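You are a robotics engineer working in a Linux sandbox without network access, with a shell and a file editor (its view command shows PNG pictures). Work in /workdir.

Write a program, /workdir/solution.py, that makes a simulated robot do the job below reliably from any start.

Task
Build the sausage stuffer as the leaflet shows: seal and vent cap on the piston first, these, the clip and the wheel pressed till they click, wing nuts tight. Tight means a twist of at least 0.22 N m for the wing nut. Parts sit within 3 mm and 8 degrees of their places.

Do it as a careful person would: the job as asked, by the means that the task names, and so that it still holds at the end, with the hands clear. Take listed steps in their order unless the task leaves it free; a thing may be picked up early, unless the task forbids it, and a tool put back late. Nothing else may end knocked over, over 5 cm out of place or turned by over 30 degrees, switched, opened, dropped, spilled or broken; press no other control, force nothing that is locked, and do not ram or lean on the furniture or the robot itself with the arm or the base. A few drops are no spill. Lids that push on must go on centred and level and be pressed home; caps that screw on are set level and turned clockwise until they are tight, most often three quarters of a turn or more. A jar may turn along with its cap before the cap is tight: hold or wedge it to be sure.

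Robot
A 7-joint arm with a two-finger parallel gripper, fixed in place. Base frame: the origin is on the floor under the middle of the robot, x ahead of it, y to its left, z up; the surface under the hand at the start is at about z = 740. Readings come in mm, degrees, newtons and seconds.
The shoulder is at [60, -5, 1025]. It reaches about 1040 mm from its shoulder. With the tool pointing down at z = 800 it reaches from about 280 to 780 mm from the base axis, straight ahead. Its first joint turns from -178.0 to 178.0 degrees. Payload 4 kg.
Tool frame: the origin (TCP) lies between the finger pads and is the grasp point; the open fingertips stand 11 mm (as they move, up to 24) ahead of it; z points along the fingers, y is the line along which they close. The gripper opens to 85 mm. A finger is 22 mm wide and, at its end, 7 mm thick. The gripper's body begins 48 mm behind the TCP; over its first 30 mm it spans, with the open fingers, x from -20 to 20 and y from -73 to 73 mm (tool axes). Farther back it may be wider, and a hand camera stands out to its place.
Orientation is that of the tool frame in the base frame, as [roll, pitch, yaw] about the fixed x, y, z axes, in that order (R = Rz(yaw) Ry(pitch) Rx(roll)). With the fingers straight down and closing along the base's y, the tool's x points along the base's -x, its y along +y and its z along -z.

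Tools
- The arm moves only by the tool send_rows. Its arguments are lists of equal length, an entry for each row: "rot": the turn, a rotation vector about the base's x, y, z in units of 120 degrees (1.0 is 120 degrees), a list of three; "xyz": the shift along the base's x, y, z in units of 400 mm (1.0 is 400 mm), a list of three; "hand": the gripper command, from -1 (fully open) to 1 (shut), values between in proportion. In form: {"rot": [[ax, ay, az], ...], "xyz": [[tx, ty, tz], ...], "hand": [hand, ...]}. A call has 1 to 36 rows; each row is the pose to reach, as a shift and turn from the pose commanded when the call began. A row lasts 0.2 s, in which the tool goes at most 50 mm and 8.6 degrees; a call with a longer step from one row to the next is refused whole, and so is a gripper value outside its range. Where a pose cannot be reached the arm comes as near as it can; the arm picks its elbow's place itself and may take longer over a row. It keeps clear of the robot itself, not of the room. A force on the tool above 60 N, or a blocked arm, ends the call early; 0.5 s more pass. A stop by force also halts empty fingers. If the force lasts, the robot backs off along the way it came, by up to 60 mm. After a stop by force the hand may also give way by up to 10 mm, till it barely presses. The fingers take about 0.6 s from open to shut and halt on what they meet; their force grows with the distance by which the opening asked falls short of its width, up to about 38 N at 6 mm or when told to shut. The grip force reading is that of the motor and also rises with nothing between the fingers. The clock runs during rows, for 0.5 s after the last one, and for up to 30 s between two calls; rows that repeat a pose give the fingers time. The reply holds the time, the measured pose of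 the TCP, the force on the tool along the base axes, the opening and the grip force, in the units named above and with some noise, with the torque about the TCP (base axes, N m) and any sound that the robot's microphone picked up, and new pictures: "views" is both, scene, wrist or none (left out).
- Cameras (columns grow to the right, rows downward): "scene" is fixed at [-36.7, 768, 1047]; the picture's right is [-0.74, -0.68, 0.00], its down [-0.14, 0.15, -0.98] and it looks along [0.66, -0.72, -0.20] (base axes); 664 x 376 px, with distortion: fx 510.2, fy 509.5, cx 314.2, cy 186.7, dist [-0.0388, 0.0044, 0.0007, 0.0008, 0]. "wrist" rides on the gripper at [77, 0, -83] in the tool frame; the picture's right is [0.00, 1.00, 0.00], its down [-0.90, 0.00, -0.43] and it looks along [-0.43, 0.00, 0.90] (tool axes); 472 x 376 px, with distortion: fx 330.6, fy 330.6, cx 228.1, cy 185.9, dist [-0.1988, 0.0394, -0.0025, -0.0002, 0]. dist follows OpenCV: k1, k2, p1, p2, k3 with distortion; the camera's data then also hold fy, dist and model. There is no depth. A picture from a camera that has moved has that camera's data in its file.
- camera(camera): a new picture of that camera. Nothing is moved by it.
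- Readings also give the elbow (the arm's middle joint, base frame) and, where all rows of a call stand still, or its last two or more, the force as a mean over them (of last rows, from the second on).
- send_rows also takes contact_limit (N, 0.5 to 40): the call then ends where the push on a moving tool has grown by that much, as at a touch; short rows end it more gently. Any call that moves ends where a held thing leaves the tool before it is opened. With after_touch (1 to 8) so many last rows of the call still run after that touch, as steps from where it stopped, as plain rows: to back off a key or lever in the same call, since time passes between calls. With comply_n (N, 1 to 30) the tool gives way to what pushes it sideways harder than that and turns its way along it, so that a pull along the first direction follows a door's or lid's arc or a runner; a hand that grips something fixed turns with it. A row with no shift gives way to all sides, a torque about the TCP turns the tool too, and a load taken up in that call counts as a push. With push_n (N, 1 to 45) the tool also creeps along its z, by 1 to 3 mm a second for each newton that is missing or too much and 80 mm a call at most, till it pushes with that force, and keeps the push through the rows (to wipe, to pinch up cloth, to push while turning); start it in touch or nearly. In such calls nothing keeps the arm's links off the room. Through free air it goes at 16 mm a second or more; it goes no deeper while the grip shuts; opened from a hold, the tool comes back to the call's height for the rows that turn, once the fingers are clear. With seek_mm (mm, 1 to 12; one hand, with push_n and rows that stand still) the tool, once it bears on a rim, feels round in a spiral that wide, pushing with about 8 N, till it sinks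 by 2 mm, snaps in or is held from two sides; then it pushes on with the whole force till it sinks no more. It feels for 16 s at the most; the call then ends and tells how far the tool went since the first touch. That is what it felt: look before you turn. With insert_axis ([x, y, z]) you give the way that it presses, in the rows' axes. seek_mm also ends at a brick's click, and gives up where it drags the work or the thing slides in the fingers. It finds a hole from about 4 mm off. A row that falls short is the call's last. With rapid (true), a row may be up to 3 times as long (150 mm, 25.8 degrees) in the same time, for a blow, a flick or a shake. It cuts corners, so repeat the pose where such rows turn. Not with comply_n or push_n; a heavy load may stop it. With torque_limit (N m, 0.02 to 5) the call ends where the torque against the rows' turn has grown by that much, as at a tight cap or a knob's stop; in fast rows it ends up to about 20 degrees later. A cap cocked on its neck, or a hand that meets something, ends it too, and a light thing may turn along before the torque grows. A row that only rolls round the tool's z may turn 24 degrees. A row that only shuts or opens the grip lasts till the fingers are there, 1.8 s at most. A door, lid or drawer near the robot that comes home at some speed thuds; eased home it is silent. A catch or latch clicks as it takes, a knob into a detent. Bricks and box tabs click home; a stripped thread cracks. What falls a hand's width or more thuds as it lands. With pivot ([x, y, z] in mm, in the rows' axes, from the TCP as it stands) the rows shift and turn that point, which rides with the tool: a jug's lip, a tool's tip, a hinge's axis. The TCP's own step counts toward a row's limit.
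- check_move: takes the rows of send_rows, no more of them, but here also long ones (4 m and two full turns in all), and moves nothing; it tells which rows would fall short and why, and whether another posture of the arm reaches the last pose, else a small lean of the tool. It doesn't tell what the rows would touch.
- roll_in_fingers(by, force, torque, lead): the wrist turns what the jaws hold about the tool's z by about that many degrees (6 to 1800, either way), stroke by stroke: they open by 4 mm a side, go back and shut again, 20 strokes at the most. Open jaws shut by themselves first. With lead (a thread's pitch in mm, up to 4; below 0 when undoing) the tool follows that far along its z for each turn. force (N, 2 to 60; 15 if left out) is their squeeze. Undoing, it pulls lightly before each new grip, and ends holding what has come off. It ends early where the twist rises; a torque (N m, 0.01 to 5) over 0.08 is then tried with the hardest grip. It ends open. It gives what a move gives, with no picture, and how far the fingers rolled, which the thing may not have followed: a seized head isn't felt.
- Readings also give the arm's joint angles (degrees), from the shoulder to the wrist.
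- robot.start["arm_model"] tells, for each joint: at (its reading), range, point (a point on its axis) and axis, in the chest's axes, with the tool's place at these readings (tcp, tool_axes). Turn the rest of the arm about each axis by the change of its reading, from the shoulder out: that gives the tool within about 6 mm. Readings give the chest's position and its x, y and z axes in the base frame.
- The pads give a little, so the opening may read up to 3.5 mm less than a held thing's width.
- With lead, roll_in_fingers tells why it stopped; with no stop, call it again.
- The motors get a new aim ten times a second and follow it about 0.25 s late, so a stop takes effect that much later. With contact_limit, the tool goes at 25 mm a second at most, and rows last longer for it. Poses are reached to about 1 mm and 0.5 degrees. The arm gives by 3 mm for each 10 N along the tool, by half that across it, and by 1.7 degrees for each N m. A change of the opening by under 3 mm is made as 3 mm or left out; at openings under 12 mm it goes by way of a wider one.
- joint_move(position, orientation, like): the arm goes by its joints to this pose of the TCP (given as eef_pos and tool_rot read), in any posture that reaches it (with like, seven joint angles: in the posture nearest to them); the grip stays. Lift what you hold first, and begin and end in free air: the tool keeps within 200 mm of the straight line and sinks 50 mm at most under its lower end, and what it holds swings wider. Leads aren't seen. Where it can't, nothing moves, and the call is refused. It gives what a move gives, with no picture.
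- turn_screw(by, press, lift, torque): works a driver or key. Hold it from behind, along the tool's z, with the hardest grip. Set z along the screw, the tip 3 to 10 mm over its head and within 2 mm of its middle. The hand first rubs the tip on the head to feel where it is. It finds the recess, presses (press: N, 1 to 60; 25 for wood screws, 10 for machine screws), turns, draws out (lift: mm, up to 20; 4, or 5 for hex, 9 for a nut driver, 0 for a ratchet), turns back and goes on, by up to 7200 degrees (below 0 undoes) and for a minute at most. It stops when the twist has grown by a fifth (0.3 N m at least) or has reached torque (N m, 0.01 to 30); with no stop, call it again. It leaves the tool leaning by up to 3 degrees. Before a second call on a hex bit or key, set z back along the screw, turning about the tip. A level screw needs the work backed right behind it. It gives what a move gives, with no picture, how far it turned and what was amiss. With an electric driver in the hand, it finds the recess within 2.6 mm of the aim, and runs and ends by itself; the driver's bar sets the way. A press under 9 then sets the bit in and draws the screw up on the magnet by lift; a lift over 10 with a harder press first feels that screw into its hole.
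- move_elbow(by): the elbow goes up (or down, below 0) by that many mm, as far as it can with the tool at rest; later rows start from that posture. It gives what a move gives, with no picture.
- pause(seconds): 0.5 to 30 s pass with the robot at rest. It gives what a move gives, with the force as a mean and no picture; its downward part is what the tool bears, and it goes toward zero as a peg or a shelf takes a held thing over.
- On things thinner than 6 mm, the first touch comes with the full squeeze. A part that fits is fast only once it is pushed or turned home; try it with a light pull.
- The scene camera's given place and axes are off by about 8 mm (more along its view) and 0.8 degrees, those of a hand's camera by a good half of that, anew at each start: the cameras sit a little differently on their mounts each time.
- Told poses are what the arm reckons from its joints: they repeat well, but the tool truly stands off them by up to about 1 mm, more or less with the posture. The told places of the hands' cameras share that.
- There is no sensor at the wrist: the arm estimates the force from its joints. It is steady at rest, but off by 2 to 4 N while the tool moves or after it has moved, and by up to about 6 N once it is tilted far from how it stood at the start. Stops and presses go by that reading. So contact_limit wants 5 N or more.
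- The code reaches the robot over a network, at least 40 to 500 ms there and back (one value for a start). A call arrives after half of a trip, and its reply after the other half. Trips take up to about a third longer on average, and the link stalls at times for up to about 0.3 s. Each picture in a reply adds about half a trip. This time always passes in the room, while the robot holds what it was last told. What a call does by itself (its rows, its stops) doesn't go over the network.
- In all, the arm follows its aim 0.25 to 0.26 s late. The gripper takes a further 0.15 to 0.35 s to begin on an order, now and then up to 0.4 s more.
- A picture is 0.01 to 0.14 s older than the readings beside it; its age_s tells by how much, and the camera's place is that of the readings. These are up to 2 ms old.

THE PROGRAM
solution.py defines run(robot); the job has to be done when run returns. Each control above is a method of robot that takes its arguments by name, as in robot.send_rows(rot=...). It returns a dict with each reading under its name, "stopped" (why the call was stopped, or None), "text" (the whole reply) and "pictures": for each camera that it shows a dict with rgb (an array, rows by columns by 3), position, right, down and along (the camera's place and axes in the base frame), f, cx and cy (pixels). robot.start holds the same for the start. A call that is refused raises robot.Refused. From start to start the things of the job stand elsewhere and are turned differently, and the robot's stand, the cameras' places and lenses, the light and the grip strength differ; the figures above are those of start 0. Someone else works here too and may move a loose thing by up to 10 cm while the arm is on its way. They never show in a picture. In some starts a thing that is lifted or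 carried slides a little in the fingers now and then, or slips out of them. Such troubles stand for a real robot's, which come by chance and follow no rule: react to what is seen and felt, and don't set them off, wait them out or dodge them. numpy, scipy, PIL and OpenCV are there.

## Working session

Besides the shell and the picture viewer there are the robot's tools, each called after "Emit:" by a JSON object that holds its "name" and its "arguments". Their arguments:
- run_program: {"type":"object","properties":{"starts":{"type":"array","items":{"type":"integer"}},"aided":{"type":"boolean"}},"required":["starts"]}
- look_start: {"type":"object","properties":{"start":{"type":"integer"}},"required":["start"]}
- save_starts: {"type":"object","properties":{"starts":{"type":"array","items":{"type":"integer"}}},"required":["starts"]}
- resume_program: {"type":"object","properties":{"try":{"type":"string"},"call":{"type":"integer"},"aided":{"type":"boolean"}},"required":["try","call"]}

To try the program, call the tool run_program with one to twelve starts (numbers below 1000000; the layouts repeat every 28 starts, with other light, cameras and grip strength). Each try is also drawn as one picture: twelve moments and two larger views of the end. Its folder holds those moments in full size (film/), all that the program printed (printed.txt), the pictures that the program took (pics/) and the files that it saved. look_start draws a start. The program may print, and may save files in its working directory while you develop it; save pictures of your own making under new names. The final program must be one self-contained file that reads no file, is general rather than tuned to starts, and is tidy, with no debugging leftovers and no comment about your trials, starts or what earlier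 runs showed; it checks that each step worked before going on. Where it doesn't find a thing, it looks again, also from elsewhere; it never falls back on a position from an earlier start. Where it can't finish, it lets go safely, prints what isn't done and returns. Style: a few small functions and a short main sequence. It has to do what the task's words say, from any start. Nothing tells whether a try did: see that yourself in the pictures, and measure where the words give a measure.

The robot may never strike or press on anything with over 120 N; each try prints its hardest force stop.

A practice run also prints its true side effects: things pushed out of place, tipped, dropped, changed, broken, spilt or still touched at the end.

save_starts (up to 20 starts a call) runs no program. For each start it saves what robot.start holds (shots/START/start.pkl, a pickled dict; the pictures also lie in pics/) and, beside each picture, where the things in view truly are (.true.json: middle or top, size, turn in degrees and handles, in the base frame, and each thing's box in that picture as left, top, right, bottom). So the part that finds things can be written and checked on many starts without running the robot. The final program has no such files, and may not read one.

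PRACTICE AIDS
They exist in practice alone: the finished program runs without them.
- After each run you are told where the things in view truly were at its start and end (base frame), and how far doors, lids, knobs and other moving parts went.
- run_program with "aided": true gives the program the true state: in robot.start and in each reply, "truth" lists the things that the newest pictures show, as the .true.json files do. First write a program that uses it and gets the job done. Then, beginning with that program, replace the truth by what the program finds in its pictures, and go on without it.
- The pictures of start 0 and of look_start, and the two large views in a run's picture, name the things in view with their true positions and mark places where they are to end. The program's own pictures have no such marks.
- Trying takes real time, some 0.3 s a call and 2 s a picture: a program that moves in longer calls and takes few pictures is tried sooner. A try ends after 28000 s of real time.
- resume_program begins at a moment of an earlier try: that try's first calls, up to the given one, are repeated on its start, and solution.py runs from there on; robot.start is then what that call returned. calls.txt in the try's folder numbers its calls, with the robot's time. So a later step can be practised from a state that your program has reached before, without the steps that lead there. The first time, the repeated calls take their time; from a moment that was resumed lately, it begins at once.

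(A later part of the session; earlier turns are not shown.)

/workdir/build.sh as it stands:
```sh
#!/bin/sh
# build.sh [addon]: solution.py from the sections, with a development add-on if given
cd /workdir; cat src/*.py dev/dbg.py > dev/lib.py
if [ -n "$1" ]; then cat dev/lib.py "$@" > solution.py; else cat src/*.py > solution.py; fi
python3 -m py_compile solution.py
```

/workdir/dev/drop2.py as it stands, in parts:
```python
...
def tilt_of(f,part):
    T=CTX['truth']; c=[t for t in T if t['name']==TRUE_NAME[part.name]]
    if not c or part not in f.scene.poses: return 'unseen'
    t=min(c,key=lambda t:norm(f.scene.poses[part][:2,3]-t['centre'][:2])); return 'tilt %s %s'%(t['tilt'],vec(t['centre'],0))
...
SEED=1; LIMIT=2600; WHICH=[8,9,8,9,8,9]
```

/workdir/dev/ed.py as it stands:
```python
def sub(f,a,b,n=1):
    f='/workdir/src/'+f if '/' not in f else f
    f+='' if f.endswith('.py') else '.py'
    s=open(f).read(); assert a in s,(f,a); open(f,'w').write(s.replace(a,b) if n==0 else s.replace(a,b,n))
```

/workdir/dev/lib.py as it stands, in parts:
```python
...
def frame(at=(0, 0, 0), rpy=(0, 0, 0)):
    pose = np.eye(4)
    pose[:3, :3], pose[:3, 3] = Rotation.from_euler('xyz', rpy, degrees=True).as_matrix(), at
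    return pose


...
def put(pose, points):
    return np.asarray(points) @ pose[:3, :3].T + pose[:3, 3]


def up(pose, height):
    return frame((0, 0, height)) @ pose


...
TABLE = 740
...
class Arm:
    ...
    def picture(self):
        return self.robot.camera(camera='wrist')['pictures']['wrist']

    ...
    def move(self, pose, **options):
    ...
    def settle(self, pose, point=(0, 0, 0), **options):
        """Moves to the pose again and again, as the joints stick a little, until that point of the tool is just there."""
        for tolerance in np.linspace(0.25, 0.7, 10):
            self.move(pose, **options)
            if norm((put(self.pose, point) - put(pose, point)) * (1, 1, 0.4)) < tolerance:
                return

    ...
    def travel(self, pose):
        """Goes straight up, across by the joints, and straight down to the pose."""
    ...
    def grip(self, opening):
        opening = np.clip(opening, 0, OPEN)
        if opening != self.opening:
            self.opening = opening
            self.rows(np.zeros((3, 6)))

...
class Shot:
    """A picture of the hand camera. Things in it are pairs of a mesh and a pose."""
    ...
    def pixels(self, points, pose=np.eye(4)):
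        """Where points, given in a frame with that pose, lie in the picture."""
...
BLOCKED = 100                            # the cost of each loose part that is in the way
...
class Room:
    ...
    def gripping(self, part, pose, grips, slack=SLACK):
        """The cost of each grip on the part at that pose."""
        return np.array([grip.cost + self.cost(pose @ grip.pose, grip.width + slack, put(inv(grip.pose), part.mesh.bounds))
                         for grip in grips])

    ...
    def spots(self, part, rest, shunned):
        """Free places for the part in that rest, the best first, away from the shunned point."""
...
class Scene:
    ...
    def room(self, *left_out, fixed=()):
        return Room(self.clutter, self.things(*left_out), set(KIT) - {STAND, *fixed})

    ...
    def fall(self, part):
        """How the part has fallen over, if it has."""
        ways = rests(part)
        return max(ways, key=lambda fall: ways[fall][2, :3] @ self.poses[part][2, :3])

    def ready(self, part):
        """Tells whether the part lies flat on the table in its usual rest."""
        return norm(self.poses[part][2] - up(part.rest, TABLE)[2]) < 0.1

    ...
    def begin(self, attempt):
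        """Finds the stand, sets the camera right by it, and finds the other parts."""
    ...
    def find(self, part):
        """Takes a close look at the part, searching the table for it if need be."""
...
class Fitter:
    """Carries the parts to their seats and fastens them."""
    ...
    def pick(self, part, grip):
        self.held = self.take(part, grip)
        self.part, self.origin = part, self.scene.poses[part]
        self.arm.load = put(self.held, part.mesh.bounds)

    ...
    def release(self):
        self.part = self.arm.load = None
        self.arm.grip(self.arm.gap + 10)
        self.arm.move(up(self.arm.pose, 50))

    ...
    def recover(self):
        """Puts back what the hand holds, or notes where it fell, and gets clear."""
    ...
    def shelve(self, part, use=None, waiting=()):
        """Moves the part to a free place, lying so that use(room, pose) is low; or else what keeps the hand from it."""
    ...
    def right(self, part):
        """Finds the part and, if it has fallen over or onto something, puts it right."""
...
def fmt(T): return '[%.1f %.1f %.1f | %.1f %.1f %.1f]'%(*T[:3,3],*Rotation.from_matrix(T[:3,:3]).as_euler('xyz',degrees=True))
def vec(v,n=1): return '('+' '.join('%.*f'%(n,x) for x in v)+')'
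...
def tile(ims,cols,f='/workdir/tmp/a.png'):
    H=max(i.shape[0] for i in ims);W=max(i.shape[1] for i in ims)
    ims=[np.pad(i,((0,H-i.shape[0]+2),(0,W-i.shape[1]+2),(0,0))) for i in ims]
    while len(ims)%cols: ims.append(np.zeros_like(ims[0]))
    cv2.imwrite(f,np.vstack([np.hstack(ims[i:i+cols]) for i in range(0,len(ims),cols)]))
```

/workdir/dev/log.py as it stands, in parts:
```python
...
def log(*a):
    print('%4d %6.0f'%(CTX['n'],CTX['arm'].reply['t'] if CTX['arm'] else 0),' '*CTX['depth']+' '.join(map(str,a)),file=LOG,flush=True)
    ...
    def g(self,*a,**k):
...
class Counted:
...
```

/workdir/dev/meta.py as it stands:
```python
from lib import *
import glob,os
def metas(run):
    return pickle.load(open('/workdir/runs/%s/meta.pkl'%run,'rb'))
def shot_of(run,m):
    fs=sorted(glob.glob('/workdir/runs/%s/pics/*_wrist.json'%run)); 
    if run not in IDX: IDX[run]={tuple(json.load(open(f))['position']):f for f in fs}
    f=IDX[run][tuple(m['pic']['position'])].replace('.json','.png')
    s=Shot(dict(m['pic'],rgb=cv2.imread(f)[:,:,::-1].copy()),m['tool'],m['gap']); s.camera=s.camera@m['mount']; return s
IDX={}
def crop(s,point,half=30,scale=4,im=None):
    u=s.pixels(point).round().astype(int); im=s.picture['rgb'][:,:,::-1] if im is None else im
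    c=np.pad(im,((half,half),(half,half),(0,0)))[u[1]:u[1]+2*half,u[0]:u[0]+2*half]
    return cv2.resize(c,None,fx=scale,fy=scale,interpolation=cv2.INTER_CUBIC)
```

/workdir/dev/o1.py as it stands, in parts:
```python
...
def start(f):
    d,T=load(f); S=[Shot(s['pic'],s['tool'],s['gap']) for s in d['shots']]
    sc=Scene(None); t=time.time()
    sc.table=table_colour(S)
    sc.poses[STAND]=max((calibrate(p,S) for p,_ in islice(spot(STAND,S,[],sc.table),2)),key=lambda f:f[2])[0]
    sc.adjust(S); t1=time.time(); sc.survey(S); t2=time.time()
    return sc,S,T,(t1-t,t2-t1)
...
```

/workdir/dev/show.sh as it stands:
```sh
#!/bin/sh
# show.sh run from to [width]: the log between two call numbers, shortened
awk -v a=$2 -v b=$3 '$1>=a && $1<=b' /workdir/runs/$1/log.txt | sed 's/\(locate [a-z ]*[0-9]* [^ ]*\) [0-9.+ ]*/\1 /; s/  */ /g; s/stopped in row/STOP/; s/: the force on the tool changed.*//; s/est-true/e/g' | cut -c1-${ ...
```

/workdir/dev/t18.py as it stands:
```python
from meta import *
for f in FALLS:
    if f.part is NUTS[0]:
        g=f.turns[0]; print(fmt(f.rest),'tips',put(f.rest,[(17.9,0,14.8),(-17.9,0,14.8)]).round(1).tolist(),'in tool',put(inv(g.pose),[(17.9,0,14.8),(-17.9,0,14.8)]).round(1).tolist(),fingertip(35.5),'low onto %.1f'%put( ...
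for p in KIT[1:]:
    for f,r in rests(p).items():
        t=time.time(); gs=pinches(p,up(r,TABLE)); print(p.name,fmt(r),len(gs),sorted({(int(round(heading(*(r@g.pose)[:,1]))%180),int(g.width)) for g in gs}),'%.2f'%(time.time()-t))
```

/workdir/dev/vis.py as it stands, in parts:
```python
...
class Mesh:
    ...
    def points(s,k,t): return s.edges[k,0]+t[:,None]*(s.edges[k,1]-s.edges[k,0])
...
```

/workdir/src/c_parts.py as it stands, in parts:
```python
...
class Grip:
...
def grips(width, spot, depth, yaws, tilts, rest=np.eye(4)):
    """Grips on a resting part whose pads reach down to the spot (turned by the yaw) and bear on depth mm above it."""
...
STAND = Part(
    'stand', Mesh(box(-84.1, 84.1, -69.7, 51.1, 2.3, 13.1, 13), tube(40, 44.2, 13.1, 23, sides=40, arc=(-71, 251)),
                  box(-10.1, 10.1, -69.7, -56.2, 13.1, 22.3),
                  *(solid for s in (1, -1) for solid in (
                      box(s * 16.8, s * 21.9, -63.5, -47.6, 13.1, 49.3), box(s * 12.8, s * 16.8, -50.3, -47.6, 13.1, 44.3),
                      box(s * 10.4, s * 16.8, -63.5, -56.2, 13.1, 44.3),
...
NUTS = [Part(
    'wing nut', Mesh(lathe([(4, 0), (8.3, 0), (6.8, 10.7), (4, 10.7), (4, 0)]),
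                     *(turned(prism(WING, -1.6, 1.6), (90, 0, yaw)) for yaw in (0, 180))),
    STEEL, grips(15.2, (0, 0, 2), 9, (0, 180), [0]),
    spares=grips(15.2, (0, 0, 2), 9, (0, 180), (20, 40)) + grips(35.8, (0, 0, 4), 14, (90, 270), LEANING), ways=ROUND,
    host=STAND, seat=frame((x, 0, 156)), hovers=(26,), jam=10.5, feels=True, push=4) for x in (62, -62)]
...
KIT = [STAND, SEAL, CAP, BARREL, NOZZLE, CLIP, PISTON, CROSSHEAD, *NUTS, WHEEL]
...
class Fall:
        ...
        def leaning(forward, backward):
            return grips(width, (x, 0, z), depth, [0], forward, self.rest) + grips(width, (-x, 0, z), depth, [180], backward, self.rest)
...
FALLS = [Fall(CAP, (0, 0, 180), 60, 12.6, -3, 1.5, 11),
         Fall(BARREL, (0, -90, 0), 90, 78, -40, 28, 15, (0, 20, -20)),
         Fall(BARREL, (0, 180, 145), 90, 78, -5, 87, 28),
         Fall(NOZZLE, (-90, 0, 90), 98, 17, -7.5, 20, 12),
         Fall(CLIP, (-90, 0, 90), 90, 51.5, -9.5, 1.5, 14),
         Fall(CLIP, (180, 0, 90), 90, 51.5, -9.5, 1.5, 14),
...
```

```bash
cd /workdir; cat > /tmp/e.py <<'E'
from ed import sub
sub('c_parts',"73, 35.5, -5.5, 0.4, 8, leans=([], [-13]))","64, 35.5, -5.5, -0.2, 8, leans=([], [-4]))")
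sub('c_parts','''        points = points[(abs(points[:, 0]) < 11) & (points[:, 2] > low + 1.5)]
''','''        if not len(points := points[(abs(points[:, 0]) < 11) & (points[:, 2] > low + 1.5)]):
            continue
''')
E
cd dev; PYTHONPATH=. python3 /tmp/e.py; cd ..; ./build.sh dev/log.py dev/drop2.py; cd dev; export OMP_NUM_THREADS=1 OPENBLAS_NUM_THREADS=1
python3 t18.py 2>&1 | grep -v -i "warn\|def fmt" | cut -c1-260 | awk 'NR<3||NR>12'
```

```text
[9.2 -0.0 8.2 | -98.0 14.0 88.0] tips [[-4.9, 17.4, 1.9], [-6.1, -17.4, 10.6]] in tool [[-0.1, 17.4, 21.5], [0.5, -17.4, 12.8]] 22.820706624090427 low onto 4.1 [10.8 -0.0 25.3 | 180.0 -60.0 180.0]
[9.2 0.0 8.2 | -98.0 -14.0 92.0] tips [[-6.1, 17.4, 10.6], [-4.9, -17.4, 1.9]] in tool [[0.5, 17.4, 12.8], [-0.1, -17.4, 21.5]] 22.820706624090427 low onto 4.1 [10.8 -0.0 25.3 | 180.0 -60.0 180.0]
clip [-0.0 0.0 16.2 | 180.0 0.0 90.0] 66 [(0, 15), (60, 51), (75, 53), (90, 51), (105, 53), (120, 51)] 0.01
piston [0.0 0.0 0.0 | 0.0 0.0 0.0] 144 [(0, 11), (15, 11), (30, 11), (45, 11), (60, 11), (75, 11), (90, 11), (105, 11), (120, 11), (135, 11), (150, 11), (165, 11)] 0.06
piston [77.2 0.0 36.7 | 180.0 -78.5 180.0] 90 [(0, 30), (15, 35), (30, 43), (45, 48), (45, 68), (60, 46), (75, 32), (90, 5), (90, 11), (105, 32), (120, 46), (135, 48), (135, 68), (150, 43), (165, 35)] 0.03
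crosshead [0.0 0.0 0.0 | 0.0 0.0 0.0] 12 [(90, 27)] 0.04
crosshead [11.0 0.0 13.8 | -90.0 0.0 90.0] 36 [(0, 22), (45, 41), (135, 41)] 0.03
crosshead [0.0 0.0 22.0 | 180.0 0.0 180.0] 12 [(90, 27)] 0.03
wing nut [0.0 0.0 0.0 | 0.0 0.0 0.0] 72 [(0, 35), (15, 35), (60, 16), (75, 15), (90, 3), (90, 15), (105, 15), (120, 16), (165, 35)] 0.02
wing nut [9.2 -0.0 8.2 | -98.0 14.0 88.0] 108 [(0, 18), (0, 19), (30, 28), (45, 30), (45, 31), (60, 30), (60, 32), (75, 28), (75, 34), (90, 35), (105, 21), (105, 33), (120, 19), (120, 32), (135, 17), (135, 30), (150, 16)] 0.02
wing nut [9.2 0.0 8.2 | -98.0 -14.0 92.0] 108 [(0, 18), (0, 19), (30, 16), (45, 17), (45, 30), (60, 19), (60, 32), (75, 21), (75, 33), (90, 35), (105, 28), (105, 34), (120, 30), (120, 32), (135, 30), (135, 31), (150, 28)] 0.02
wing nut [0.0 0.0 0.0 | 0.0 0.0 0.0] 72 [(0, 35), (15, 35), (60, 16), (75, 15), (90, 3), (90, 15), (105, 15), (120, 16), (165, 35)] 0.02
wing nut [9.2 -0.0 8.2 | -98.0 14.0 88.0] 108 [(0, 18), (0, 19), (30, 28), (45, 30), (45, 31), (60, 30), (60, 32), (75, 28), (75, 34), (90, 35), (105, 21), (105, 33), (120, 19), (120, 32), (135, 17), (135, 30), (150, 16)] 0.02
wing nut [9.2 0.0 8.2 | -98.0 -14.0 92.0] 108 [(0, 18), (0, 19), (30, 16), (45, 17), (45, 30), (60, 19), (60, 32), (75, 21), (75, 33), (90, 35), (105, 28), (105, 34), (120, 30), (120, 32), (135, 30), (135, 31), (150, 28)] 0.02
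wheel [0.0 0.0 0.0 | 0.0 0.0 0.0] 144 [(0, 59), (15, 57), (30, 58), (45, 58), (60, 57), (75, 59), (90, 56), (105, 59), (120, 57), (135, 58), (150, 58), (165, 57)] 0.04
wheel [10.2 0.0 7.8 | 0.0 -37.0 0.0] 108 [(15, 38), (30, 44), (45, 51), (45, 55), (60, 55), (60, 58), (75, 58), (75, 59), (90, 56), (105, 58), (105, 59), (120, 55), (120, 58), (135, 51), (135, 55), (150, 44), (165, 38)] 0.03
wheel [0.0 0.0 25.0 | 180.0 0.0 180.0] 144 [(0, 22), (0, 59), (15, 22), (15, 57), (30, 22), (30, 58), (45, 22), (45, 58), (60, 22), (60, 57), (75, 22), (75, 59), (90, 22), (90, 56), (105, 21), (105, 59), (120, 22), (120, 57), (135, 22), (135, 58), (150, 22), (
```

Emit:
{"name": "run_program", "arguments": {"starts": [0,3,7,12], "aided": true}}

```text
start 0: the program ran to its end; ended at 757 s after 330 calls; force stops 0; side effects: none; picture: runs/042_start0/film.png
truly, at the start (base frame, mm): stuffer stand middle [606.0, 194.0, 824.0], turned -89.0 degrees; stuffer barrel middle [619.0, 444.0, 797.0], turned 85.0 degrees; stuffing nozzle middle [432.0, 255.0, 751.0], turned -78.0 degrees; stuffer piston middle [647.0, 24.0, 822.0], turned -140.0 degrees; stuffer crosshead middle [460.0, -1.0, 751.0], turned -132.0 degrees; nozzle clip middle [374.0, 342.0, 748.0], turned 55.0 degrees; piston seal middle [530.0, 352.0, 745.0], turned -66.0 degrees; vent cap middle [535.0, -75.0, 746.0], turned -151.0 degrees; wing nut middle [432.0, 155.0, 750.0], turned 88.0 degrees; wing nut middle [376.0, 202.0, 750.0], turned -103.0 degrees; hand wheel middle [567.0, -19.0, 752.0], turned 125.0 degrees; yellow sprouting tier middle [466.0, -240.0, 761.0], turned 61.0 degrees; orange sprouting tier middle [641.0, -264.0, 761.0], turned 11.0 degrees; siphon cap middle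 [488.0, -378.0, 751.0], turned -89.0 degrees; wooden lid knob middle [418.0, -394.0, 754.0], turned -89.0 degrees
truly, at the end (base frame, mm): stuffer stand middle [606.0, 194.0, 824.0], turned -89.0 degrees; stuffer barrel middle [619.0, 444.0, 797.0], turned 85.0 degrees; stuffing nozzle middle [432.0, 255.0, 751.0], turned -78.0 degrees; stuffer piston middle [647.0, 24.0, 822.0], turned -140.0 degrees; stuffer crosshead middle [460.0, -1.0, 751.0], turned -132.0 degrees; nozzle clip middle [374.0, 342.0, 748.0], turned 55.0 degrees; piston seal middle [530.0, 352.0, 745.0], turned -66.0 degrees; vent cap middle [535.0, -75.0, 746.0], turned -151.0 degrees; wing nut middle [420.0, 415.0, 750.0], turned 153.0 degrees; wing nut middle [659.0, -160.0, 750.0], turned 72.0 degrees; hand wheel middle [567.0, -19.0, 752.0], turned 125.0 degrees; yellow sprouting tier middle [466.0, -240.0, 761.0], turned 61.0 degrees; orange sprouting tier middle [641.0, -264.0, 761.0], turned 11.0 degrees; siphon cap middle [488.0, -378.0, 751.0], turned -89.0 degrees; wooden lid knob middle [418.0, -394.0, 754.0], turned -89.0 degrees; siphon cap middle [489.0, -438.0, 751.0], turned -89.0 degrees
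ok wing nut 64 tilt 0 (443 154 750) -> tilt 0 (443 154 750) 18 calls 
ok wing nut 100 tilt 98 (491 212 747) -> tilt 0 (563 -143 750) 61 calls 
ok wing nut 182 tilt 0 (445 156 750) -> tilt 0 (445 156 750) 18 calls 
wing nut not taken the wing nut is not where it was
ok wing nut 233 tilt 122 (346 171 746) -> tilt 0 (420 415 750) 92 calls ['the fingers missed the wing nut', 'it slipped out of the fingers']
wing nut no grip

start 3: the program ran to its end; ended at 979 s after 451 calls; force stops 0; side effects: stuffer nut1 on the floor; picture: runs/042_start3/film.png
truly, at the start (base frame, mm): stuffer stand middle [606.0, 264.0, 824.0], turned -89.0 degrees; stuffer barrel middle [588.0, 437.0, 797.0], turned -29.0 degrees; stuffing nozzle middle [459.0, 368.0, 751.0], turned -95.0 degrees; stuffer piston middle [658.0, 76.0, 822.0], turned -151.0 degrees; stuffer crosshead middle [503.0, 89.0, 751.0], turned 54.0 degrees; nozzle clip middle [673.0, 508.0, 748.0], turned -167.0 degrees; piston seal middle [411.0, 469.0, 745.0], turned -8.0 degrees; vent cap middle [386.0, -56.0, 746.0], turned 164.0 degrees; wing nut middle [378.0, 223.0, 750.0], turned -104.0 degrees; wing nut middle [412.0, 167.0, 750.0], turned 107.0 degrees; hand wheel middle [531.0, -10.0, 752.0], turned 39.0 degrees; yellow sprouting tier middle [466.0, -169.0, 761.0], turned 61.0 degrees; orange sprouting tier middle [641.0, -193.0, 761.0], turned 11.0 degrees; siphon cap middle [488.0, -307.0, 751.0], turned -89.0 degrees
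truly, at the end (base frame, mm): stuffer stand middle [606.0, 264.0, 824.0], turned -89.0 degrees; stuffer barrel middle [588.0, 437.0, 797.0], turned -29.0 degrees; stuffing nozzle middle [459.0, 368.0, 751.0], turned -95.0 degrees; stuffer piston middle [658.0, 76.0, 822.0], turned -151.0 degrees; stuffer crosshead middle [503.0, 89.0, 751.0], turned 54.0 degrees; nozzle clip middle [673.0, 508.0, 748.0], turned -167.0 degrees; piston seal middle [411.0, 469.0, 745.0], turned -8.0 degrees; vent cap middle [386.0, -56.0, 746.0], turned 164.0 degrees; wing nut middle [561.0, 32.0, 750.0], turned -146.0 degrees; hand wheel middle [630.0, -53.0, 752.0], turned -73.0 degrees; orange sprouting tier middle [641.0, -193.0, 761.0], turned 11.0 degrees; yellow sprouting tier middle [466.0, -169.0, 761.0], turned 61.0 degrees; leaflet middle [853.0, 268.0, 873.0], turned -89.0 degrees; wooden lid knob middle [418.0, -323.0, 754.0], turned -89.0 degrees; sprouter catch bowl middle [614.0, -365.0, 765.0], turned -89.0 degrees; siphon cap middle [489.0, -367.0, 751.0], turned -89.0 degrees
ok wing nut 71 tilt 0 (416 167 750) -> tilt 0 (416 167 750) 19 calls 
LOST wing nut 108 None -> unseen 92 calls ['the wing nut is nowhere to be seen', 'the wing nut is nowhere to be seen', 'the wing nut is nowhere to be seen']
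ok wing nut 222 tilt 98 (480 230 747) -> tilt 0 (612 -61 750) 64 calls 
ok wing nut 308 tilt 98 (558 13 747) -> tilt 0 (561 32 750) 143 calls ['the fingers missed the wing nut']

start 7: the program ran to its end; ended at 747 s after 371 calls; force stops 0; side effects: stuffer nut1 on the floor; picture: runs/042_start7/film.png
truly, at the start (base frame, mm): stuffer stand middle [686.0, 176.0, 824.0], turned -108.0 degrees; stuffer barrel middle [731.0, 443.0, 797.0], turned 159.0 degrees; stuffing nozzle middle [497.0, 232.0, 751.0], turned -69.0 degrees; stuffer piston middle [502.0, 87.0, 822.0], turned 70.0 degrees; stuffer crosshead middle [501.0, -39.0, 751.0], turned -132.0 degrees; nozzle clip middle [526.0, 328.0, 748.0], turned 46.0 degrees; piston seal middle [609.0, 378.0, 745.0], turned -111.0 degrees; vent cap middle [427.0, 149.0, 746.0], turned 17.0 degrees; wing nut middle [512.0, 464.0, 750.0], turned 91.0 degrees; wing nut middle [601.0, -72.0, 750.0], turned -73.0 degrees; hand wheel middle [643.0, -126.0, 752.0], turned -54.0 degrees; yellow sprouting tier middle [537.0, -240.0, 761.0], turned 61.0 degrees; orange sprouting tier middle [712.0, -264.0, 761.0], turned 11.0 degrees
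truly, at the end (base frame, mm): stuffer stand middle [686.0, 176.0, 824.0], turned -108.0 degrees; stuffer barrel middle [731.0, 443.0, 797.0], turned 159.0 degrees; stuffing nozzle middle [497.0, 232.0, 751.0], turned -69.0 degrees; stuffer piston middle [502.0, 87.0, 822.0], turned 70.0 degrees; stuffer crosshead middle [501.0, -39.0, 751.0], turned -132.0 degrees; nozzle clip middle [526.0, 328.0, 748.0], turned 46.0 degrees; piston seal middle [609.0, 378.0, 745.0], turned -111.0 degrees; vent cap middle [427.0, 149.0, 746.0], turned 17.0 degrees; wing nut middle [1036.0, 529.0, 7.0], turned -40.0 degrees; hand wheel middle [643.0, -126.0, 752.0], turned -54.0 degrees
ok wing nut 66 tilt 0 (678 -41 750) -> tilt 0 (678 -41 750) 21 calls 
ok wing nut 105 tilt 0 (516 479 750) -> tilt 0 (516 479 750) 21 calls 
ok wing nut 147 tilt 0 (677 -46 750) -> tilt 0 (677 -46 750) 21 calls 
ok wing nut 185 tilt 98 (1036 529 7) -> tilt 98 (1036 529 7) 49 calls ['the wing nut is not where it was']
LOST wing nut 254 tilt 98 (750 -46 747) -> tilt 98 (748 -50 747) 108 calls ['the fingers missed the wing nut', 'the fingers missed the wing nut', 'the fingers missed the wing nut']
wing nut no grip

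start 12: the program ran to its end; ended at 968 s after 450 calls; force stops 0; side effects: stuffer nut1 on the floor; picture: runs/042_start12/film.png
truly, at the start (base frame, mm): stuffer stand middle [633.0, 304.0, 824.0], turned -68.0 degrees; stuffer barrel middle [684.0, 496.0, 797.0], turned -61.0 degrees; stuffing nozzle middle [509.0, 422.0, 751.0], turned -55.0 degrees; stuffer piston middle [706.0, 114.0, 822.0], turned -130.0 degrees; stuffer crosshead middle [509.0, 96.0, 751.0], turned 15.0 degrees; nozzle clip middle [432.0, 466.0, 748.0], turned -43.0 degrees; piston seal middle [548.0, 571.0, 745.0], turned -1.0 degrees; vent cap middle [422.0, 18.0, 746.0], turned -128.0 degrees; wing nut middle [486.0, 483.0, 750.0], turned -141.0 degrees; wing nut middle [420.0, 201.0, 750.0], turned 85.0 degrees; hand wheel middle [613.0, 2.0, 752.0], turned 7.0 degrees
truly, at the end (base frame, mm): stuffer stand middle [633.0, 304.0, 824.0], turned -68.0 degrees; stuffer barrel middle [684.0, 496.0, 797.0], turned -61.0 degrees; stuffing nozzle middle [509.0, 422.0, 751.0], turned -55.0 degrees; stuffer piston middle [706.0, 114.0, 822.0], turned -130.0 degrees; stuffer crosshead middle [509.0, 96.0, 751.0], turned 15.0 degrees; nozzle clip middle [432.0, 466.0, 748.0], turned -43.0 degrees; piston seal middle [548.0, 571.0, 745.0], turned -1.0 degrees; vent cap middle [422.0, 18.0, 746.0], turned -128.0 degrees; wing nut middle [417.0, 1073.0, 10.0], turned 13.0 degrees; wing nut middle [433.0, 366.0, 750.0], turned -81.0 degrees; hand wheel middle [613.0, 2.0, 752.0], turned 7.0 degrees; leaflet middle [889.0, 303.0, 873.0], turned -89.0 degrees
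ok wing nut 70 tilt 0 (452 572 750) -> tilt 0 (452 572 750) 21 calls 
ok wing nut 109 tilt 98 (500 223 747) -> tilt 0 (432 363 750) 67 calls 
LOST wing nut 199 tilt 0 (432 363 750) -> tilt 0 (432 363 750) 82 calls ['the wing nut is not where it was', 'the wing nut is not where it was', 'the wing nut is not where it was']
ok wing nut 306 tilt 98 (498 339 747) -> tilt 0 (432 364 750) 64 calls 
ok wing nut 389 tilt 98 (393 371 747) -> tilt 0 (433 366 750) 61 calls
```

```bash
cd /workdir; dev/show.sh 042_start0 200 330 170 | grep -v "^ *[0-9]* [0-9]* \(find\|right\|pick\|release\|lower\)"; echo; dev/show.sh 042_start7 254 371 170 | grep -v "^ *[0-9]* [0-9]* \(find\|right\|pick\|release\|lower\)"
```

```text
 200 443 locate wing nut0 0.68+0.71 [445.4 155.6 740.0 | 0.0 0.0 -95.3] e (0.4 -0.4 -0.5) yaw -95/85 tilt 0
 200 443 ===== wing nut
 204 458 locate wing nut1 0.64+0.64 [563.8 -143.2 740.0 | 0.0 0.0 17.1] e (0.8 -0.2 -0.5) yaw 17/17 tilt 0
 204 458 take wing nut1 grip(15)
 209 471 align wing nut1 d (7.9 -6.1 0.0 0.0 0.0 -0.6) m 0.06 [571.7 -149.3 740.0 | 0.0 0.0 16.5] e (-65.3 7.7 -0.5) yaw 16/67 tilt 0
 209 471 TROUBLE the wing nut is not where it was gap 31.2
 209 471 recover
 211 474 ===== wing nut
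 216 482 locate wing nut0 0.70+0.62 [445.6 155.7 740.0 | 0.0 0.0 -95.5] e (0.6 -0.3 -0.5) yaw -95/85 tilt 0
 216 482 take wing nut0 grip(15)
 221 490 align wing nut0 d (0.1 0.2 0.0 0.0 0.0 0.2) m 0.65 [445.7 155.9 740.0 | 0.0 0.0 -95.2] e (0.7 -0.1 -0.5) yaw -95/85 tilt 0
 231 503 TOOK gap 16.1 of 15.2 [445.3 155.7 766.6 | -179.9 0.2 84.8] (0.3 0.0 0.6 -0.0 0.2 0.0)
 233 506 . [446.3 155.5 1001.9 | -179.9 0.2 84.8] F (0.3 -0.3 -0.6) Tz -0.17 gap 22.1 thud 
 233 506 DROPPED wing nut0 [446.3 155.5 1001.9 | -179.9 0.2 84.8]
 233 506 recover
 237 512 locate wing nut0 0.46+0.26 [353.5 167.1 748.2 | -98.0 14.0 59.3] e (-0.7 0.6 0.9) yaw 59/62 tilt 122
 251 549 locate wing nut0 0.46+0.34 [354.3 167.3 751.5 | -101.9 13.3 57.1] e (0.3 0.9 3.6) yaw 57/62 tilt 122
 251 549 shelve wing nut0
 251 549 take wing nut0 grip(36)
 256 565 align wing nut0 d (-2.5 1.5 0.0 -0.0 -0.0 -0.8) m 0.47 [351.8 168.8 751.5 | -101.9 13.3 56.2] e (-2.1 2.6 3.6) yaw 56/62 tilt 122
 262 574 TROUBLE the fingers missed the wing nut gap 26.4
 262 574 recover
 269 585 locate wing nut0 0.69+0.32 [356.8 165.0 748.2 | -98.0 -14.0 75.0] e (0.8 -0.3 -0.1) yaw 75/76 tilt 98
 283 622 locate wing nut0 0.69+0.34 [356.8 165.5 748.2 | -98.0 -14.0 75.5] e (0.8 0.1 -0.1) yaw 75/76 tilt 98
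 283 622 shelve wing nut0
 283 622 take wing nut0 grip(36)
 288 658 align wing nut0 d (-0.0 0.3 0.0 -0.0 -0.0 -0.3) m 0.64 [356.8 165.8 748.2 | -98.0 -14.0 75.2] e (0.8 0.5 -0.1) yaw 75/76 tilt 98
 296 669 TOOK gap 35.2 of 35.5 [342.2 170.0 763.8 | -179.9 3.6 163.6] (0.4 0.0 0.3 -0.0 -0.4 0.0)
 296 669 set_down [433.9 412.0 744.6 | -32.9 -7.8 -101.8]
 302 686 . [426.5 411.8 761.8 | 179.7 -60.1 0.2] F (-0.3 -0.3 0.3) Tz -0.08 gap 25.6 STOP 10: the held thing left the tool; t 
 302 686 TROUBLE it slipped out of the fingers gap 25.6
 302 686 recover
 309 699 locate wing nut0 0.68+0.64 [420.1 415.8 740.0 | 0.0 0.0 153.3] e (0.1 0.8 -0.5) yaw 153/153 tilt 0
 325 741 locate wing nut0 0.68+0.70 [420.0 415.8 740.0 | 0.0 0.0 153.7] e (-0.0 0.8 -0.5) yaw 154/153 tilt 0
 325 741 ===== wing nut
 330 757 locate wing nut1 0.50+0.71 [660.1 -160.2 740.0 | 0.0 0.0 72.0] e (1.1 -0.2 -0.5) yaw 72/72 tilt 0

 254 511 . [669.7 -48.6 993.7 | -179.9 -0.1 -67.9] F (0.8 -1.8 -0.7) Tz 0.12 gap 22.0 thud 
 254 511 DROPPED wing nut0 [669.7 -48.6 993.7 | -179.9 -0.1 -67.9]
 254 511 recover
 259 519 locate wing nut0 0.65+0.31 [753.2 -56.4 748.2 | -98.0 14.0 5.0] e (2.1 -1.1 -0.1) yaw 5/-176 tilt 98
 273 542 locate wing nut0 0.65+0.32 [752.9 -56.2 748.2 | -98.0 14.0 3.6] e (2.0 -0.8 -0.1) yaw 4/-176 tilt 98
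 273 542 shelve wing nut0
 273 542 take wing nut0 grip(36)
 278 570 align wing nut0 d (-0.9 0.9 0.0 -0.0 -0.0 1.1) m 0.65 [752.0 -55.3 748.2 | -98.0 14.0 4.7] e (1.0 0.0 -0.1) yaw 5/-176 tilt 98
 287 581 TROUBLE the fingers missed the wing nut gap 27.9
 287 581 recover
 294 593 locate wing nut0 0.68+0.31 [753.9 -59.1 748.2 | -98.0 14.0 11.0] e (1.8 -1.0 -0.1) yaw 11/-170 tilt 98
 308 617 locate wing nut0 0.67+0.34 [753.7 -59.1 748.2 | -98.0 14.0 9.7] e (1.8 -0.9 -0.1) yaw 10/-170 tilt 98
 308 617 shelve wing nut0
 308 617 take wing nut0 grip(36)
 313 642 align wing nut0 d (-0.7 0.6 0.0 0.0 0.0 1.1) m 0.63 [753.0 -58.5 748.2 | -98.0 14.0 10.8] e (0.9 -0.4 -0.1) yaw 11/-170 tilt 98
 325 656 TROUBLE the fingers missed the wing nut gap 27.9
 325 656 recover
 332 669 locate wing nut0 0.69+0.28 [751.2 -60.5 748.2 | -98.0 -14.0 9.0] e (2.1 -1.2 -0.1) yaw 9/-171 tilt 98
 346 693 locate wing nut0 0.69+0.32 [750.8 -60.4 748.2 | -98.0 -14.0 8.8] e (1.7 -1.1 -0.1) yaw 9/-171 tilt 98
 346 693 shelve wing nut0
 346 693 take wing nut0 grip(36)
 351 716 align wing nut0 d (0.2 -0.3 0.0 0.0 0.0 -0.5) m 0.64 [751.0 -60.7 748.2 | -98.0 -14.0 8.3] e (2.0 -1.4 -0.1) yaw 8/-171 tilt 98
 360 730 TROUBLE the fingers missed the wing nut gap 27.2
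 360 730 recover
 362 734 ===== wing nut
 367 743 locate wing nut1 0.36 NOT FOUND
 371 747 locate wing nut1 0.57+0.37 [679.4 622.2 740.0 | 0.0 0.0 -89.5] e (-92.6 681.2 2.5) yaw -89/118 tilt 98
```

```bash
cd /workdir; dev/show.sh 042_start3 308 451 170 | grep -v "^ *[0-9]* [0-9]* \(find\|right\|pick\|release\|lower\)"; echo; dev/show.sh 042_start12 176 240 170 | grep -v "^ *[0-9]* [0-9]* \(find\|right\|pick\|release\|lower\)"; grep -h DROPPED runs/042*/log.txt
```

```text
 308 667 . [607.3 -59.6 1001.1 | 180.0 0.0 38.5] F (-0.7 0.1 -0.3) Tz 0.06 gap 22.0 thud 
 308 667 DROPPED wing nut0 [607.3 -59.6 1001.1 | 180.0 0.0 38.5]
 308 667 recover
 313 675 locate wing nut0 0.47+0.32 [566.6 17.9 748.2 | -98.0 14.0 121.7] e (0.8 -0.3 -0.1) yaw 122/122 tilt 98
 327 706 locate wing nut0 0.48+0.32 [566.4 18.2 748.2 | -98.0 14.0 122.1] e (0.7 -0.0 -0.1) yaw 122/122 tilt 98
 327 706 shelve wing nut0
 327 706 clear wing nut0
 332 717 locate wheel 0.81+0.74 [529.6 -9.9 740.0 | 0.0 0.0 -126.8] e (0.6 0.1 0.5) yaw -127/40 tilt 0
 332 717 shelve wheel
 332 717 take wheel grip(58)
 338 726 align wheel d (-0.6 -0.5 0.0 0.0 0.0 0.2) m 0.66 [529.1 -10.4 740.0 | 0.0 0.0 -126.6] e (0.1 -0.4 0.5) yaw -127/40 tilt 0
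 342 733 TOOK gap 57.6 of 57.5 [529.2 -10.3 769.1 | 180.0 0.2 53.6] (-0.1 -0.0 -0.3 -0.0 0.2 -0.0)
 342 733 set_down [630.0 -52.0 740.0 | 0.0 0.0 120.0]
 346 746 . [630.1 -52.3 769.2 | 179.8 0.0 -60.4] F (0.4 0.4 4.6) Tz 0.05 gap 57.6 STOP 10
 355 758 locate wing nut0 0.68+0.28 [566.4 18.6 748.2 | -98.0 14.0 121.7] e (0.6 0.4 -0.1) yaw 122/122 tilt 98
 369 789 locate wing nut0 0.67+0.29 [566.5 18.4 748.2 | -98.0 14.0 122.1] e (0.7 0.1 -0.1) yaw 122/122 tilt 98
 369 789 shelve wing nut0
 369 789 take wing nut0 grip(36)
 374 817 align wing nut0 d (-0.1 -0.3 0.0 -0.0 0.0 0.0) m 0.62 [566.4 18.1 748.2 | -98.0 14.0 122.1] e (0.6 -0.2 -0.1) yaw 122/122 tilt 98
 377 822 . [553.6 10.5 764.4 | 179.9 4.1 -145.6] F (-1.5 0.5 7.3) Tz 0.14 gap 29.6 STOP 3: the held thing left the tool; th 
 377 822 TROUBLE the fingers missed the wing nut gap 29.6
 377 822 recover
 384 838 locate wing nut0 0.67+0.33 [575.0 17.3 748.2 | -98.0 -14.0 169.3] e (-0.1 0.2 -0.1) yaw 169/171 tilt 98
 400 873 locate wing nut0 0.66+0.30 [574.9 17.3 748.2 | -98.0 -14.0 169.9] e (-0.1 0.2 -0.1) yaw 170/171 tilt 98
 400 873 shelve wing nut0
 400 873 take wing nut0 grip(36)
 405 897 align wing nut0 d (0.3 -0.4 0.0 -0.0 -0.0 1.1) m 0.52 [575.2 16.9 748.2 | -98.0 -14.0 171.0] e (0.4 -0.3 -0.1) yaw 171/171 tilt 98
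 412 907 TOOK gap 35.6 of 35.5 [572.4 1.2 763.6 | -179.8 3.8 -101.0] (-0.4 0.0 0.2 0.0 -0.2 -0.0)
 412 907 set_down [563.1 30.9 744.6 | -32.9 -7.8 -146.8]
 416 914 REFUSED joint_move it found no way there; nothing moved {'position': [689.2835118191209, 154.4088290666399, 980.222769010469], 'orientation': [-133.0143549676233
 425 928 . [558.2 35.4 765.9 | -179.5 -60.3 -45.5] F (1.4 -1.5 3.6) Tz 0.11 gap 35.6 STOP 10
 435 944 locate wing nut0 0.72+0.70 [560.8 31.8 740.0 | 0.0 0.0 34.3] e (-0.2 -0.2 -0.5) yaw 34/-146 tilt 0
 451 978 locate wing nut0 0.72+0.72 [561.1 31.8 740.0 | 0.0 0.0 -145.8] e (0.1 -0.2 -0.5) yaw -146/-146 tilt 0
 451 978 ===== wing nut

 176 394 locate wing nut1 0.74+0.74 [431.9 363.0 740.0 | 0.0 0.0 81.3] e (-0.1 -0.0 -0.5) yaw 81/-99 tilt 0
 176 394 ===== wing nut
 181 412 locate wing nut0 0.62+0.59 [451.3 571.8 740.0 | 0.0 0.0 -51.6] e (-0.7 -0.2 -0.5) yaw -52/129 tilt 0
 181 412 take wing nut0 grip(15)
 187 424 align wing nut0 d (-0.0 0.2 0.0 0.0 0.0 0.3) m 0.66 [451.3 571.9 740.0 | 0.0 0.0 -51.3] e (-0.7 -0.1 -0.5) yaw -51/129 tilt 0
 197 436 TOOK gap 15.2 of 15.2 [453.7 568.2 768.5 | 179.9 -20.0 128.9] (-0.3 0.0 0.1 -0.0 -0.0 -0.0)
 199 439 . [449.2 570.4 990.2 | 179.9 -20.0 128.9] F (-0.2 -1.0 0.7) Tz -0.09 gap 21.1 thud, thud, thud 
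 199 439 DROPPED wing nut0 [449.2 570.4 990.2 | 179.9 -20.0 128.9]
 199 439 recover
 204 448 locate wing nut0 0.45+0.41 [578.2 654.6 748.2 | -98.0 14.0 131.5] e (139.4 285.1 -3.1) yaw 132/-99 tilt 0
 220 477 locate wing nut0 0.50+0.23 NOT FOUND
 220 477 shelve wing nut0
 220 477 take wing nut0 grip(36)
 225 490 align wing nut0 d (-4.2 -8.7 0.0 0.0 -0.0 4.0) m 0.23 [574.0 645.9 748.2 | -98.0 14.0 135.5] e (135.7 276.0 -3.1) yaw 136/-99 tilt 0
 225 490 TROUBLE the wing nut is not where it was gap 51.2
 225 490 recover
 231 498 locate wing nut0 0.36 NOT FOUND
 235 502 locate wing nut0 0.57+0.39 [625.9 700.1 748.2 | -98.0 14.0 71.4] e (185.0 339.8 -3.1) yaw 71/-99 tilt 0
  64    139 DROPPED wing nut0 [446.6 150.6 991.7 | 180.0 -0.1 88.0]
 100    221 DROPPED wing nut1 [368.6 206.5 1003.8 | 179.9 0.0 76.8]
 182    401 DROPPED wing nut0 [438.5 155.9 999.9 | 180.0 -0.2 82.7]
 233    506 DROPPED wing nut0 [446.3 155.5 1001.9 | -179.9 0.2 84.8]
  70    141 DROPPED wing nut0 [486.0 482.2 979.1 | 179.8 -0.3 39.3]
 109    226 DROPPED wing nut1 [416.0 196.3 1007.2 | 179.7 0.0 85.2]
 199    439 DROPPED wing nut0 [449.2 570.4 990.2 | 179.9 -20.0 128.9]
 306    628 DROPPED wing nut1 [439.6 358.5 983.8 | 180.0 -0.2 81.5]
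 389    816 DROPPED wing nut1 [423.3 350.8 980.6 | 180.0 0.0 77.5]
  71    152 DROPPED wing nut0 [417.5 159.8 1010.7 | 179.8 0.1 -72.5]
 108    241 DROPPED wing nut1 [372.2 226.5 986.3 | -179.9 -0.4 75.9]
 222    478 DROPPED wing nut0 [407.6 162.9 998.6 | -179.9 -0.1 -71.8]
 308    667 DROPPED wing nut0 [607.3 -59.6 1001.1 | 180.0 0.0 38.5]
  66    132 DROPPED wing nut0 [616.7 -63.9 968.0 | 179.8 0.1 -73.2]
 105    204 DROPPED wing nut1 [516.7 483.7 1001.1 | 179.6 -0.1 90.5]
 147    288 DROPPED wing nut0 [676.3 -52.2 1008.8 | -179.9 0.1 -58.4]
 185    361 DROPPED wing nut1 [523.2 477.0 997.4 | 180.0 0.1 -69.8]
 254    511 DROPPED wing nut0 [669.7 -48.6 993.7 | -179.9 -0.1 -67.9]
```

```bash
cd /workdir; cat > dev/x1.py <<'E'

def run(robot):
    f=Fitter(Counted(robot)); arm=f.arm; arm.opening=51.5
    pose=frame((752.0,-55.3,748.2),(-98,14,4.7)); fall=[x for x in FALLS if x.part is NUTS[0]][0]
    goal=pose@fall.turns[0].pose; print(fmt(arm.pose),fmt(goal))
    arm.move(up(goal,12),contact_limit=12); arm.settle(goal,contact_limit=10); ims=[]
    for w in (51.5,44,39,35,31,27):
        arm.grip(w); o=robot.camera(camera='wrist'); s=Shot(o['pictures']['wrist'],arm.pose,arm.gap)
        t=[t for t in o['truth'] if t['name']=='wing nut']
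        print(w,arm.gap,fmt(arm.pose),vec(arm.force),[(x['centre'],x['yaw'],x['tilt'],x['foot_top_z']) for x in t])
        u=s.pixels(put(pose,(0,0,10))).round().astype(int); ims.append(cv2.resize(s.picture['rgb'][max(0,u[1]-80):u[1]+60,u[0]-100:u[0]+100,::-1],None,fx=2.5,fy=2.5))
    tile(ims,3,'x.png')
E
./build.sh dev/log.py dev/x1.py; sed -n 276,290p runs/042_start7/calls.txt
```

```text
276 568.1 s joint_move
277 569.7 s send_rows
278 569.7 s camera
279 572.1 s send_rows
280 573.4 s send_rows
281 574.3 s send_rows
282 575.3 s send_rows
283 576.3 s send_rows
284 577.2 s send_rows
285 578.2 s send_rows
286 579.2 s send_rows
287 581.0 s send_rows
288 582.5 s send_rows
289 584.5 s send_rows
290 586.0 s send_rows
```

Emit:
{"name": "resume_program", "arguments": {"try": "042_start7", "call": 278, "aided": true}}

```text
start 7: the program ran to its end; ended at 590 s after 21 calls; force stops 0; side effects: stuffer nut1 on the floor; stuffer nut2 is still touched; stuffer nut2 does not stay where it was left; picture: runs/043_start7/film.png
truly, at the start (base frame, mm): stuffer stand middle [686.0, 176.0, 824.0], turned -108.0 degrees; stuffer barrel middle [731.0, 443.0, 797.0], turned 159.0 degrees; stuffing nozzle middle [497.0, 232.0, 751.0], turned -69.0 degrees; stuffer piston middle [502.0, 87.0, 822.0], turned 70.0 degrees; stuffer crosshead middle [501.0, -39.0, 751.0], turned -132.0 degrees; nozzle clip middle [526.0, 328.0, 748.0], turned 46.0 degrees; piston seal middle [609.0, 378.0, 745.0], turned -111.0 degrees; vent cap middle [427.0, 149.0, 746.0], turned 17.0 degrees; wing nut middle [512.0, 464.0, 750.0], turned 91.0 degrees; wing nut middle [601.0, -72.0, 750.0], turned -73.0 degrees; hand wheel middle [643.0, -126.0, 752.0], turned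 -54.0 degrees; yellow sprouting tier middle [537.0, -240.0, 761.0], turned 61.0 degrees; orange sprouting tier middle [712.0, -264.0, 761.0], turned 11.0 degrees
truly, at the end (base frame, mm): stuffer stand middle [686.0, 176.0, 824.0], turned -108.0 degrees; stuffer barrel middle [731.0, 443.0, 797.0], turned 159.0 degrees; stuffing nozzle middle [497.0, 232.0, 751.0], turned -69.0 degrees; stuffer piston middle [502.0, 87.0, 822.0], turned 70.0 degrees; stuffer crosshead middle [501.0, -39.0, 751.0], turned -132.0 degrees; nozzle clip middle [526.0, 328.0, 748.0], turned 46.0 degrees; piston seal middle [609.0, 378.0, 745.0], turned -111.0 degrees; vent cap middle [427.0, 149.0, 746.0], turned 17.0 degrees; wing nut middle [752.0, -47.0, 753.0], turned -173.0 degrees; hand wheel middle [643.0, -126.0, 752.0], turned -54.0 degrees; orange sprouting tier middle [712.0, -264.0, 761.0], turned 11.0 degrees; leaflet middle [924.0, 197.0, 873.0], turned -89.0 degrees; yellow sprouting tier middle [537.0, -240.0, 761.0], turned 61.0 degrees; sprouter catch bowl middle [685.0, -436.0, 765.0], turned -89.0 degrees; leaflet middle [934.0, -432.0, 873.0], turned -89.0 degrees; wooden lid knob middle [489.0, -394.0, 754.0], turned -89.0 degrees
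[750.0 -36.6 814.2 | 180.0 30.0 95.8] [750.2 -39.8 763.3 | 180.0 4.0 96.7]
51.5 52.0 [750.1 -40.2 763.3 | 180.0 4.3 96.8] (1.3 -1.3 -0.9) [([1036.0, 529.0, 7.0], -40.0, 98, [-7.0, 21.0]), ([750.0, -46.0, 747.0], -176.0, 98, [733.0, 761.0])]
44 43.9 [750.5 -39.8 763.4 | 179.5 4.2 96.8] (1.2 -1.7 -0.4) [([1036.0, 529.0, 7.0], -40.0, 98, [-7.0, 21.0]), ([750.0, -46.0, 747.0], -176.0, 98, [733.0, 761.0])]
39 38.7 [750.6 -39.7 763.7 | 179.5 4.1 96.8] (1.6 -1.5 0.9) [([1036.0, 529.0, 7.0], -40.0, 98, [-7.0, 21.0]), ([750.0, -46.0, 747.0], -176.0, 98, [733.0, 761.0])]
35 35.6 [749.9 -39.8 764.0 | 179.6 4.1 96.8] (1.0 -1.6 2.3) [([1036.0, 529.0, 7.0], -40.0, 98, [-7.0, 21.0]), ([750.0, -46.0, 747.0], -175.0, 96, [733.0, 761.0])]
31 29.6 [751.7 -39.2 766.1 | 179.2 4.1 96.8] (1.5 -1.4 3.7) [([1036.0, 529.0, 7.0], -40.0, 98, [-7.0, 21.0]), ([752.0, -46.0, 752.0], -175.0, 94, [734.0, 771.0])]
27 27.6 [751.8 -38.9 765.7 | 179.1 4.1 96.8] (1.8 -1.7 0.8) [([1036.0, 529.0, 7.0], -40.0, 98, [-7.0, 21.0]), ([752.0, -47.0, 753.0], -173.0, 89, [735.0, 772.0])]
```

```bash
cd /workdir; cat > /tmp/e.py <<'E'
from ed import sub
sub('c_parts','''    width: float
    cost: float
''','''    width: float
    cost: float
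    play: float = 0                      # how much narrower the part may get by turning between the pads
''')
sub('c_parts',"Grip(grip.pose, width, grip.cost + share + 10 * skew)","Grip(grip.pose, width, grip.cost + share + 10 * skew, max(0, width - 7))")
sub('c_parts',"depth, rolls=(0,), leans=None):","depth, rolls=(0,), leans=None, play=0):")
sub('c_parts',"self.turns = leaning(*leans or ([max(turn / 2, turn - 45)], [-min(turn / 2, 45)]))","self.turns = [replace(grip, play=play) for grip in leaning(*leans or ([max(turn / 2, turn - 45)], [-min(turn / 2, 45)]))]")
sub('c_parts',"grip.cost + abs(roll) / 40) for roll in rolls","grip.cost + abs(roll) / 40, play) for roll in rolls")
sub('c_parts',"64, 35.5, -5.5, -0.2, 8, leans=([], [-4]))","64, 35.5, -3.5, 0.3, 8, leans=([], [-4]), play=21)")
sub('a_geometry',"import dataclass, field","import dataclass, field, replace")
sub('h_fitter','''        arm.grip(grip.width - 8)
        if abs(arm.gap - grip.width) > 3.5:''','''        arm.grip(grip.width - grip.play - 8)
        if not -3.5 - grip.play < arm.gap - grip.width < 3.5:''')
E
cd dev; PYTHONPATH=. python3 /tmp/e.py; cd ..
cat > dev/x2.py <<'E'

# tip the nuts over on purpose, then right them
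def run(robot):
    RNG=np.random.default_rng(SEED+int(robot.start['eef_pos'][0]*10+robot.start['truth'][0]['centre'][1]))
    f=Fitter(Counted(robot)); sc,arm=f.scene,f.arm; sc.begin(0)
    try:
      for k in WHICH:
        part=KIT[k]; log('=====',part.name); whys=[]
        try:
            f.right(part); room=sc.room(part); gs=[g for g in part.spares if g.width>30]; gs+=grips(35.8,(0,0,4),14,(90,270),(-20,-35)); opts=[]
            costs=room.gripping(part,sc.poses[part],gs)
            pts=list(islice(room.spots(part,part.rest,sc.poses[STAND][:3,3]),25)); RNG.shuffle(pts)
            for p in pts:
                for yaw in RNG.permutation(24)*15:
                    pose=frame(p+(0,0,22),(0,0,yaw))@frame(rpy=(RNG.choice([-1,1])*80,0,0)); t=room.gripping(part,pose,gs)+costs
                    if t.min()<BLOCKED: opts.append((pose,gs[t.argmin()])); break
                if opts: break
            if not opts: print('no way to tip'); continue
            f.pick(part,opts[0][1]); arm.travel(opts[0][0]@inv(f.held)); sc.poses[part]=frame((*opts[0][0][:2,3],TABLE)); f.release(); sc.upset.add(part)
        except Trouble as e: print(part.name,'not tipped',e); f.recover(); continue
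        n=CTX['n']; first=None
        for attempt in range(3):
            try:
                f.recover()
                if not first: sc.find(part); first=tilt_of(f,part)
                if attempt or not sc.ready(part): f.shelve(part) if not attempt else 0; f.right(part)
                break
            except (Trouble,robot.Refused) as e: whys.append(str(e))
        print(part.name,n,first,'->',tilt_of(f,part),CTX['n']-n,'calls',whys or '')
    except Enough: print('cut')
WHICH=[8,9,8,9,8]
E
./build.sh dev/log.py dev/drop2.py dev/x2.py
```

```text
(no output)
```

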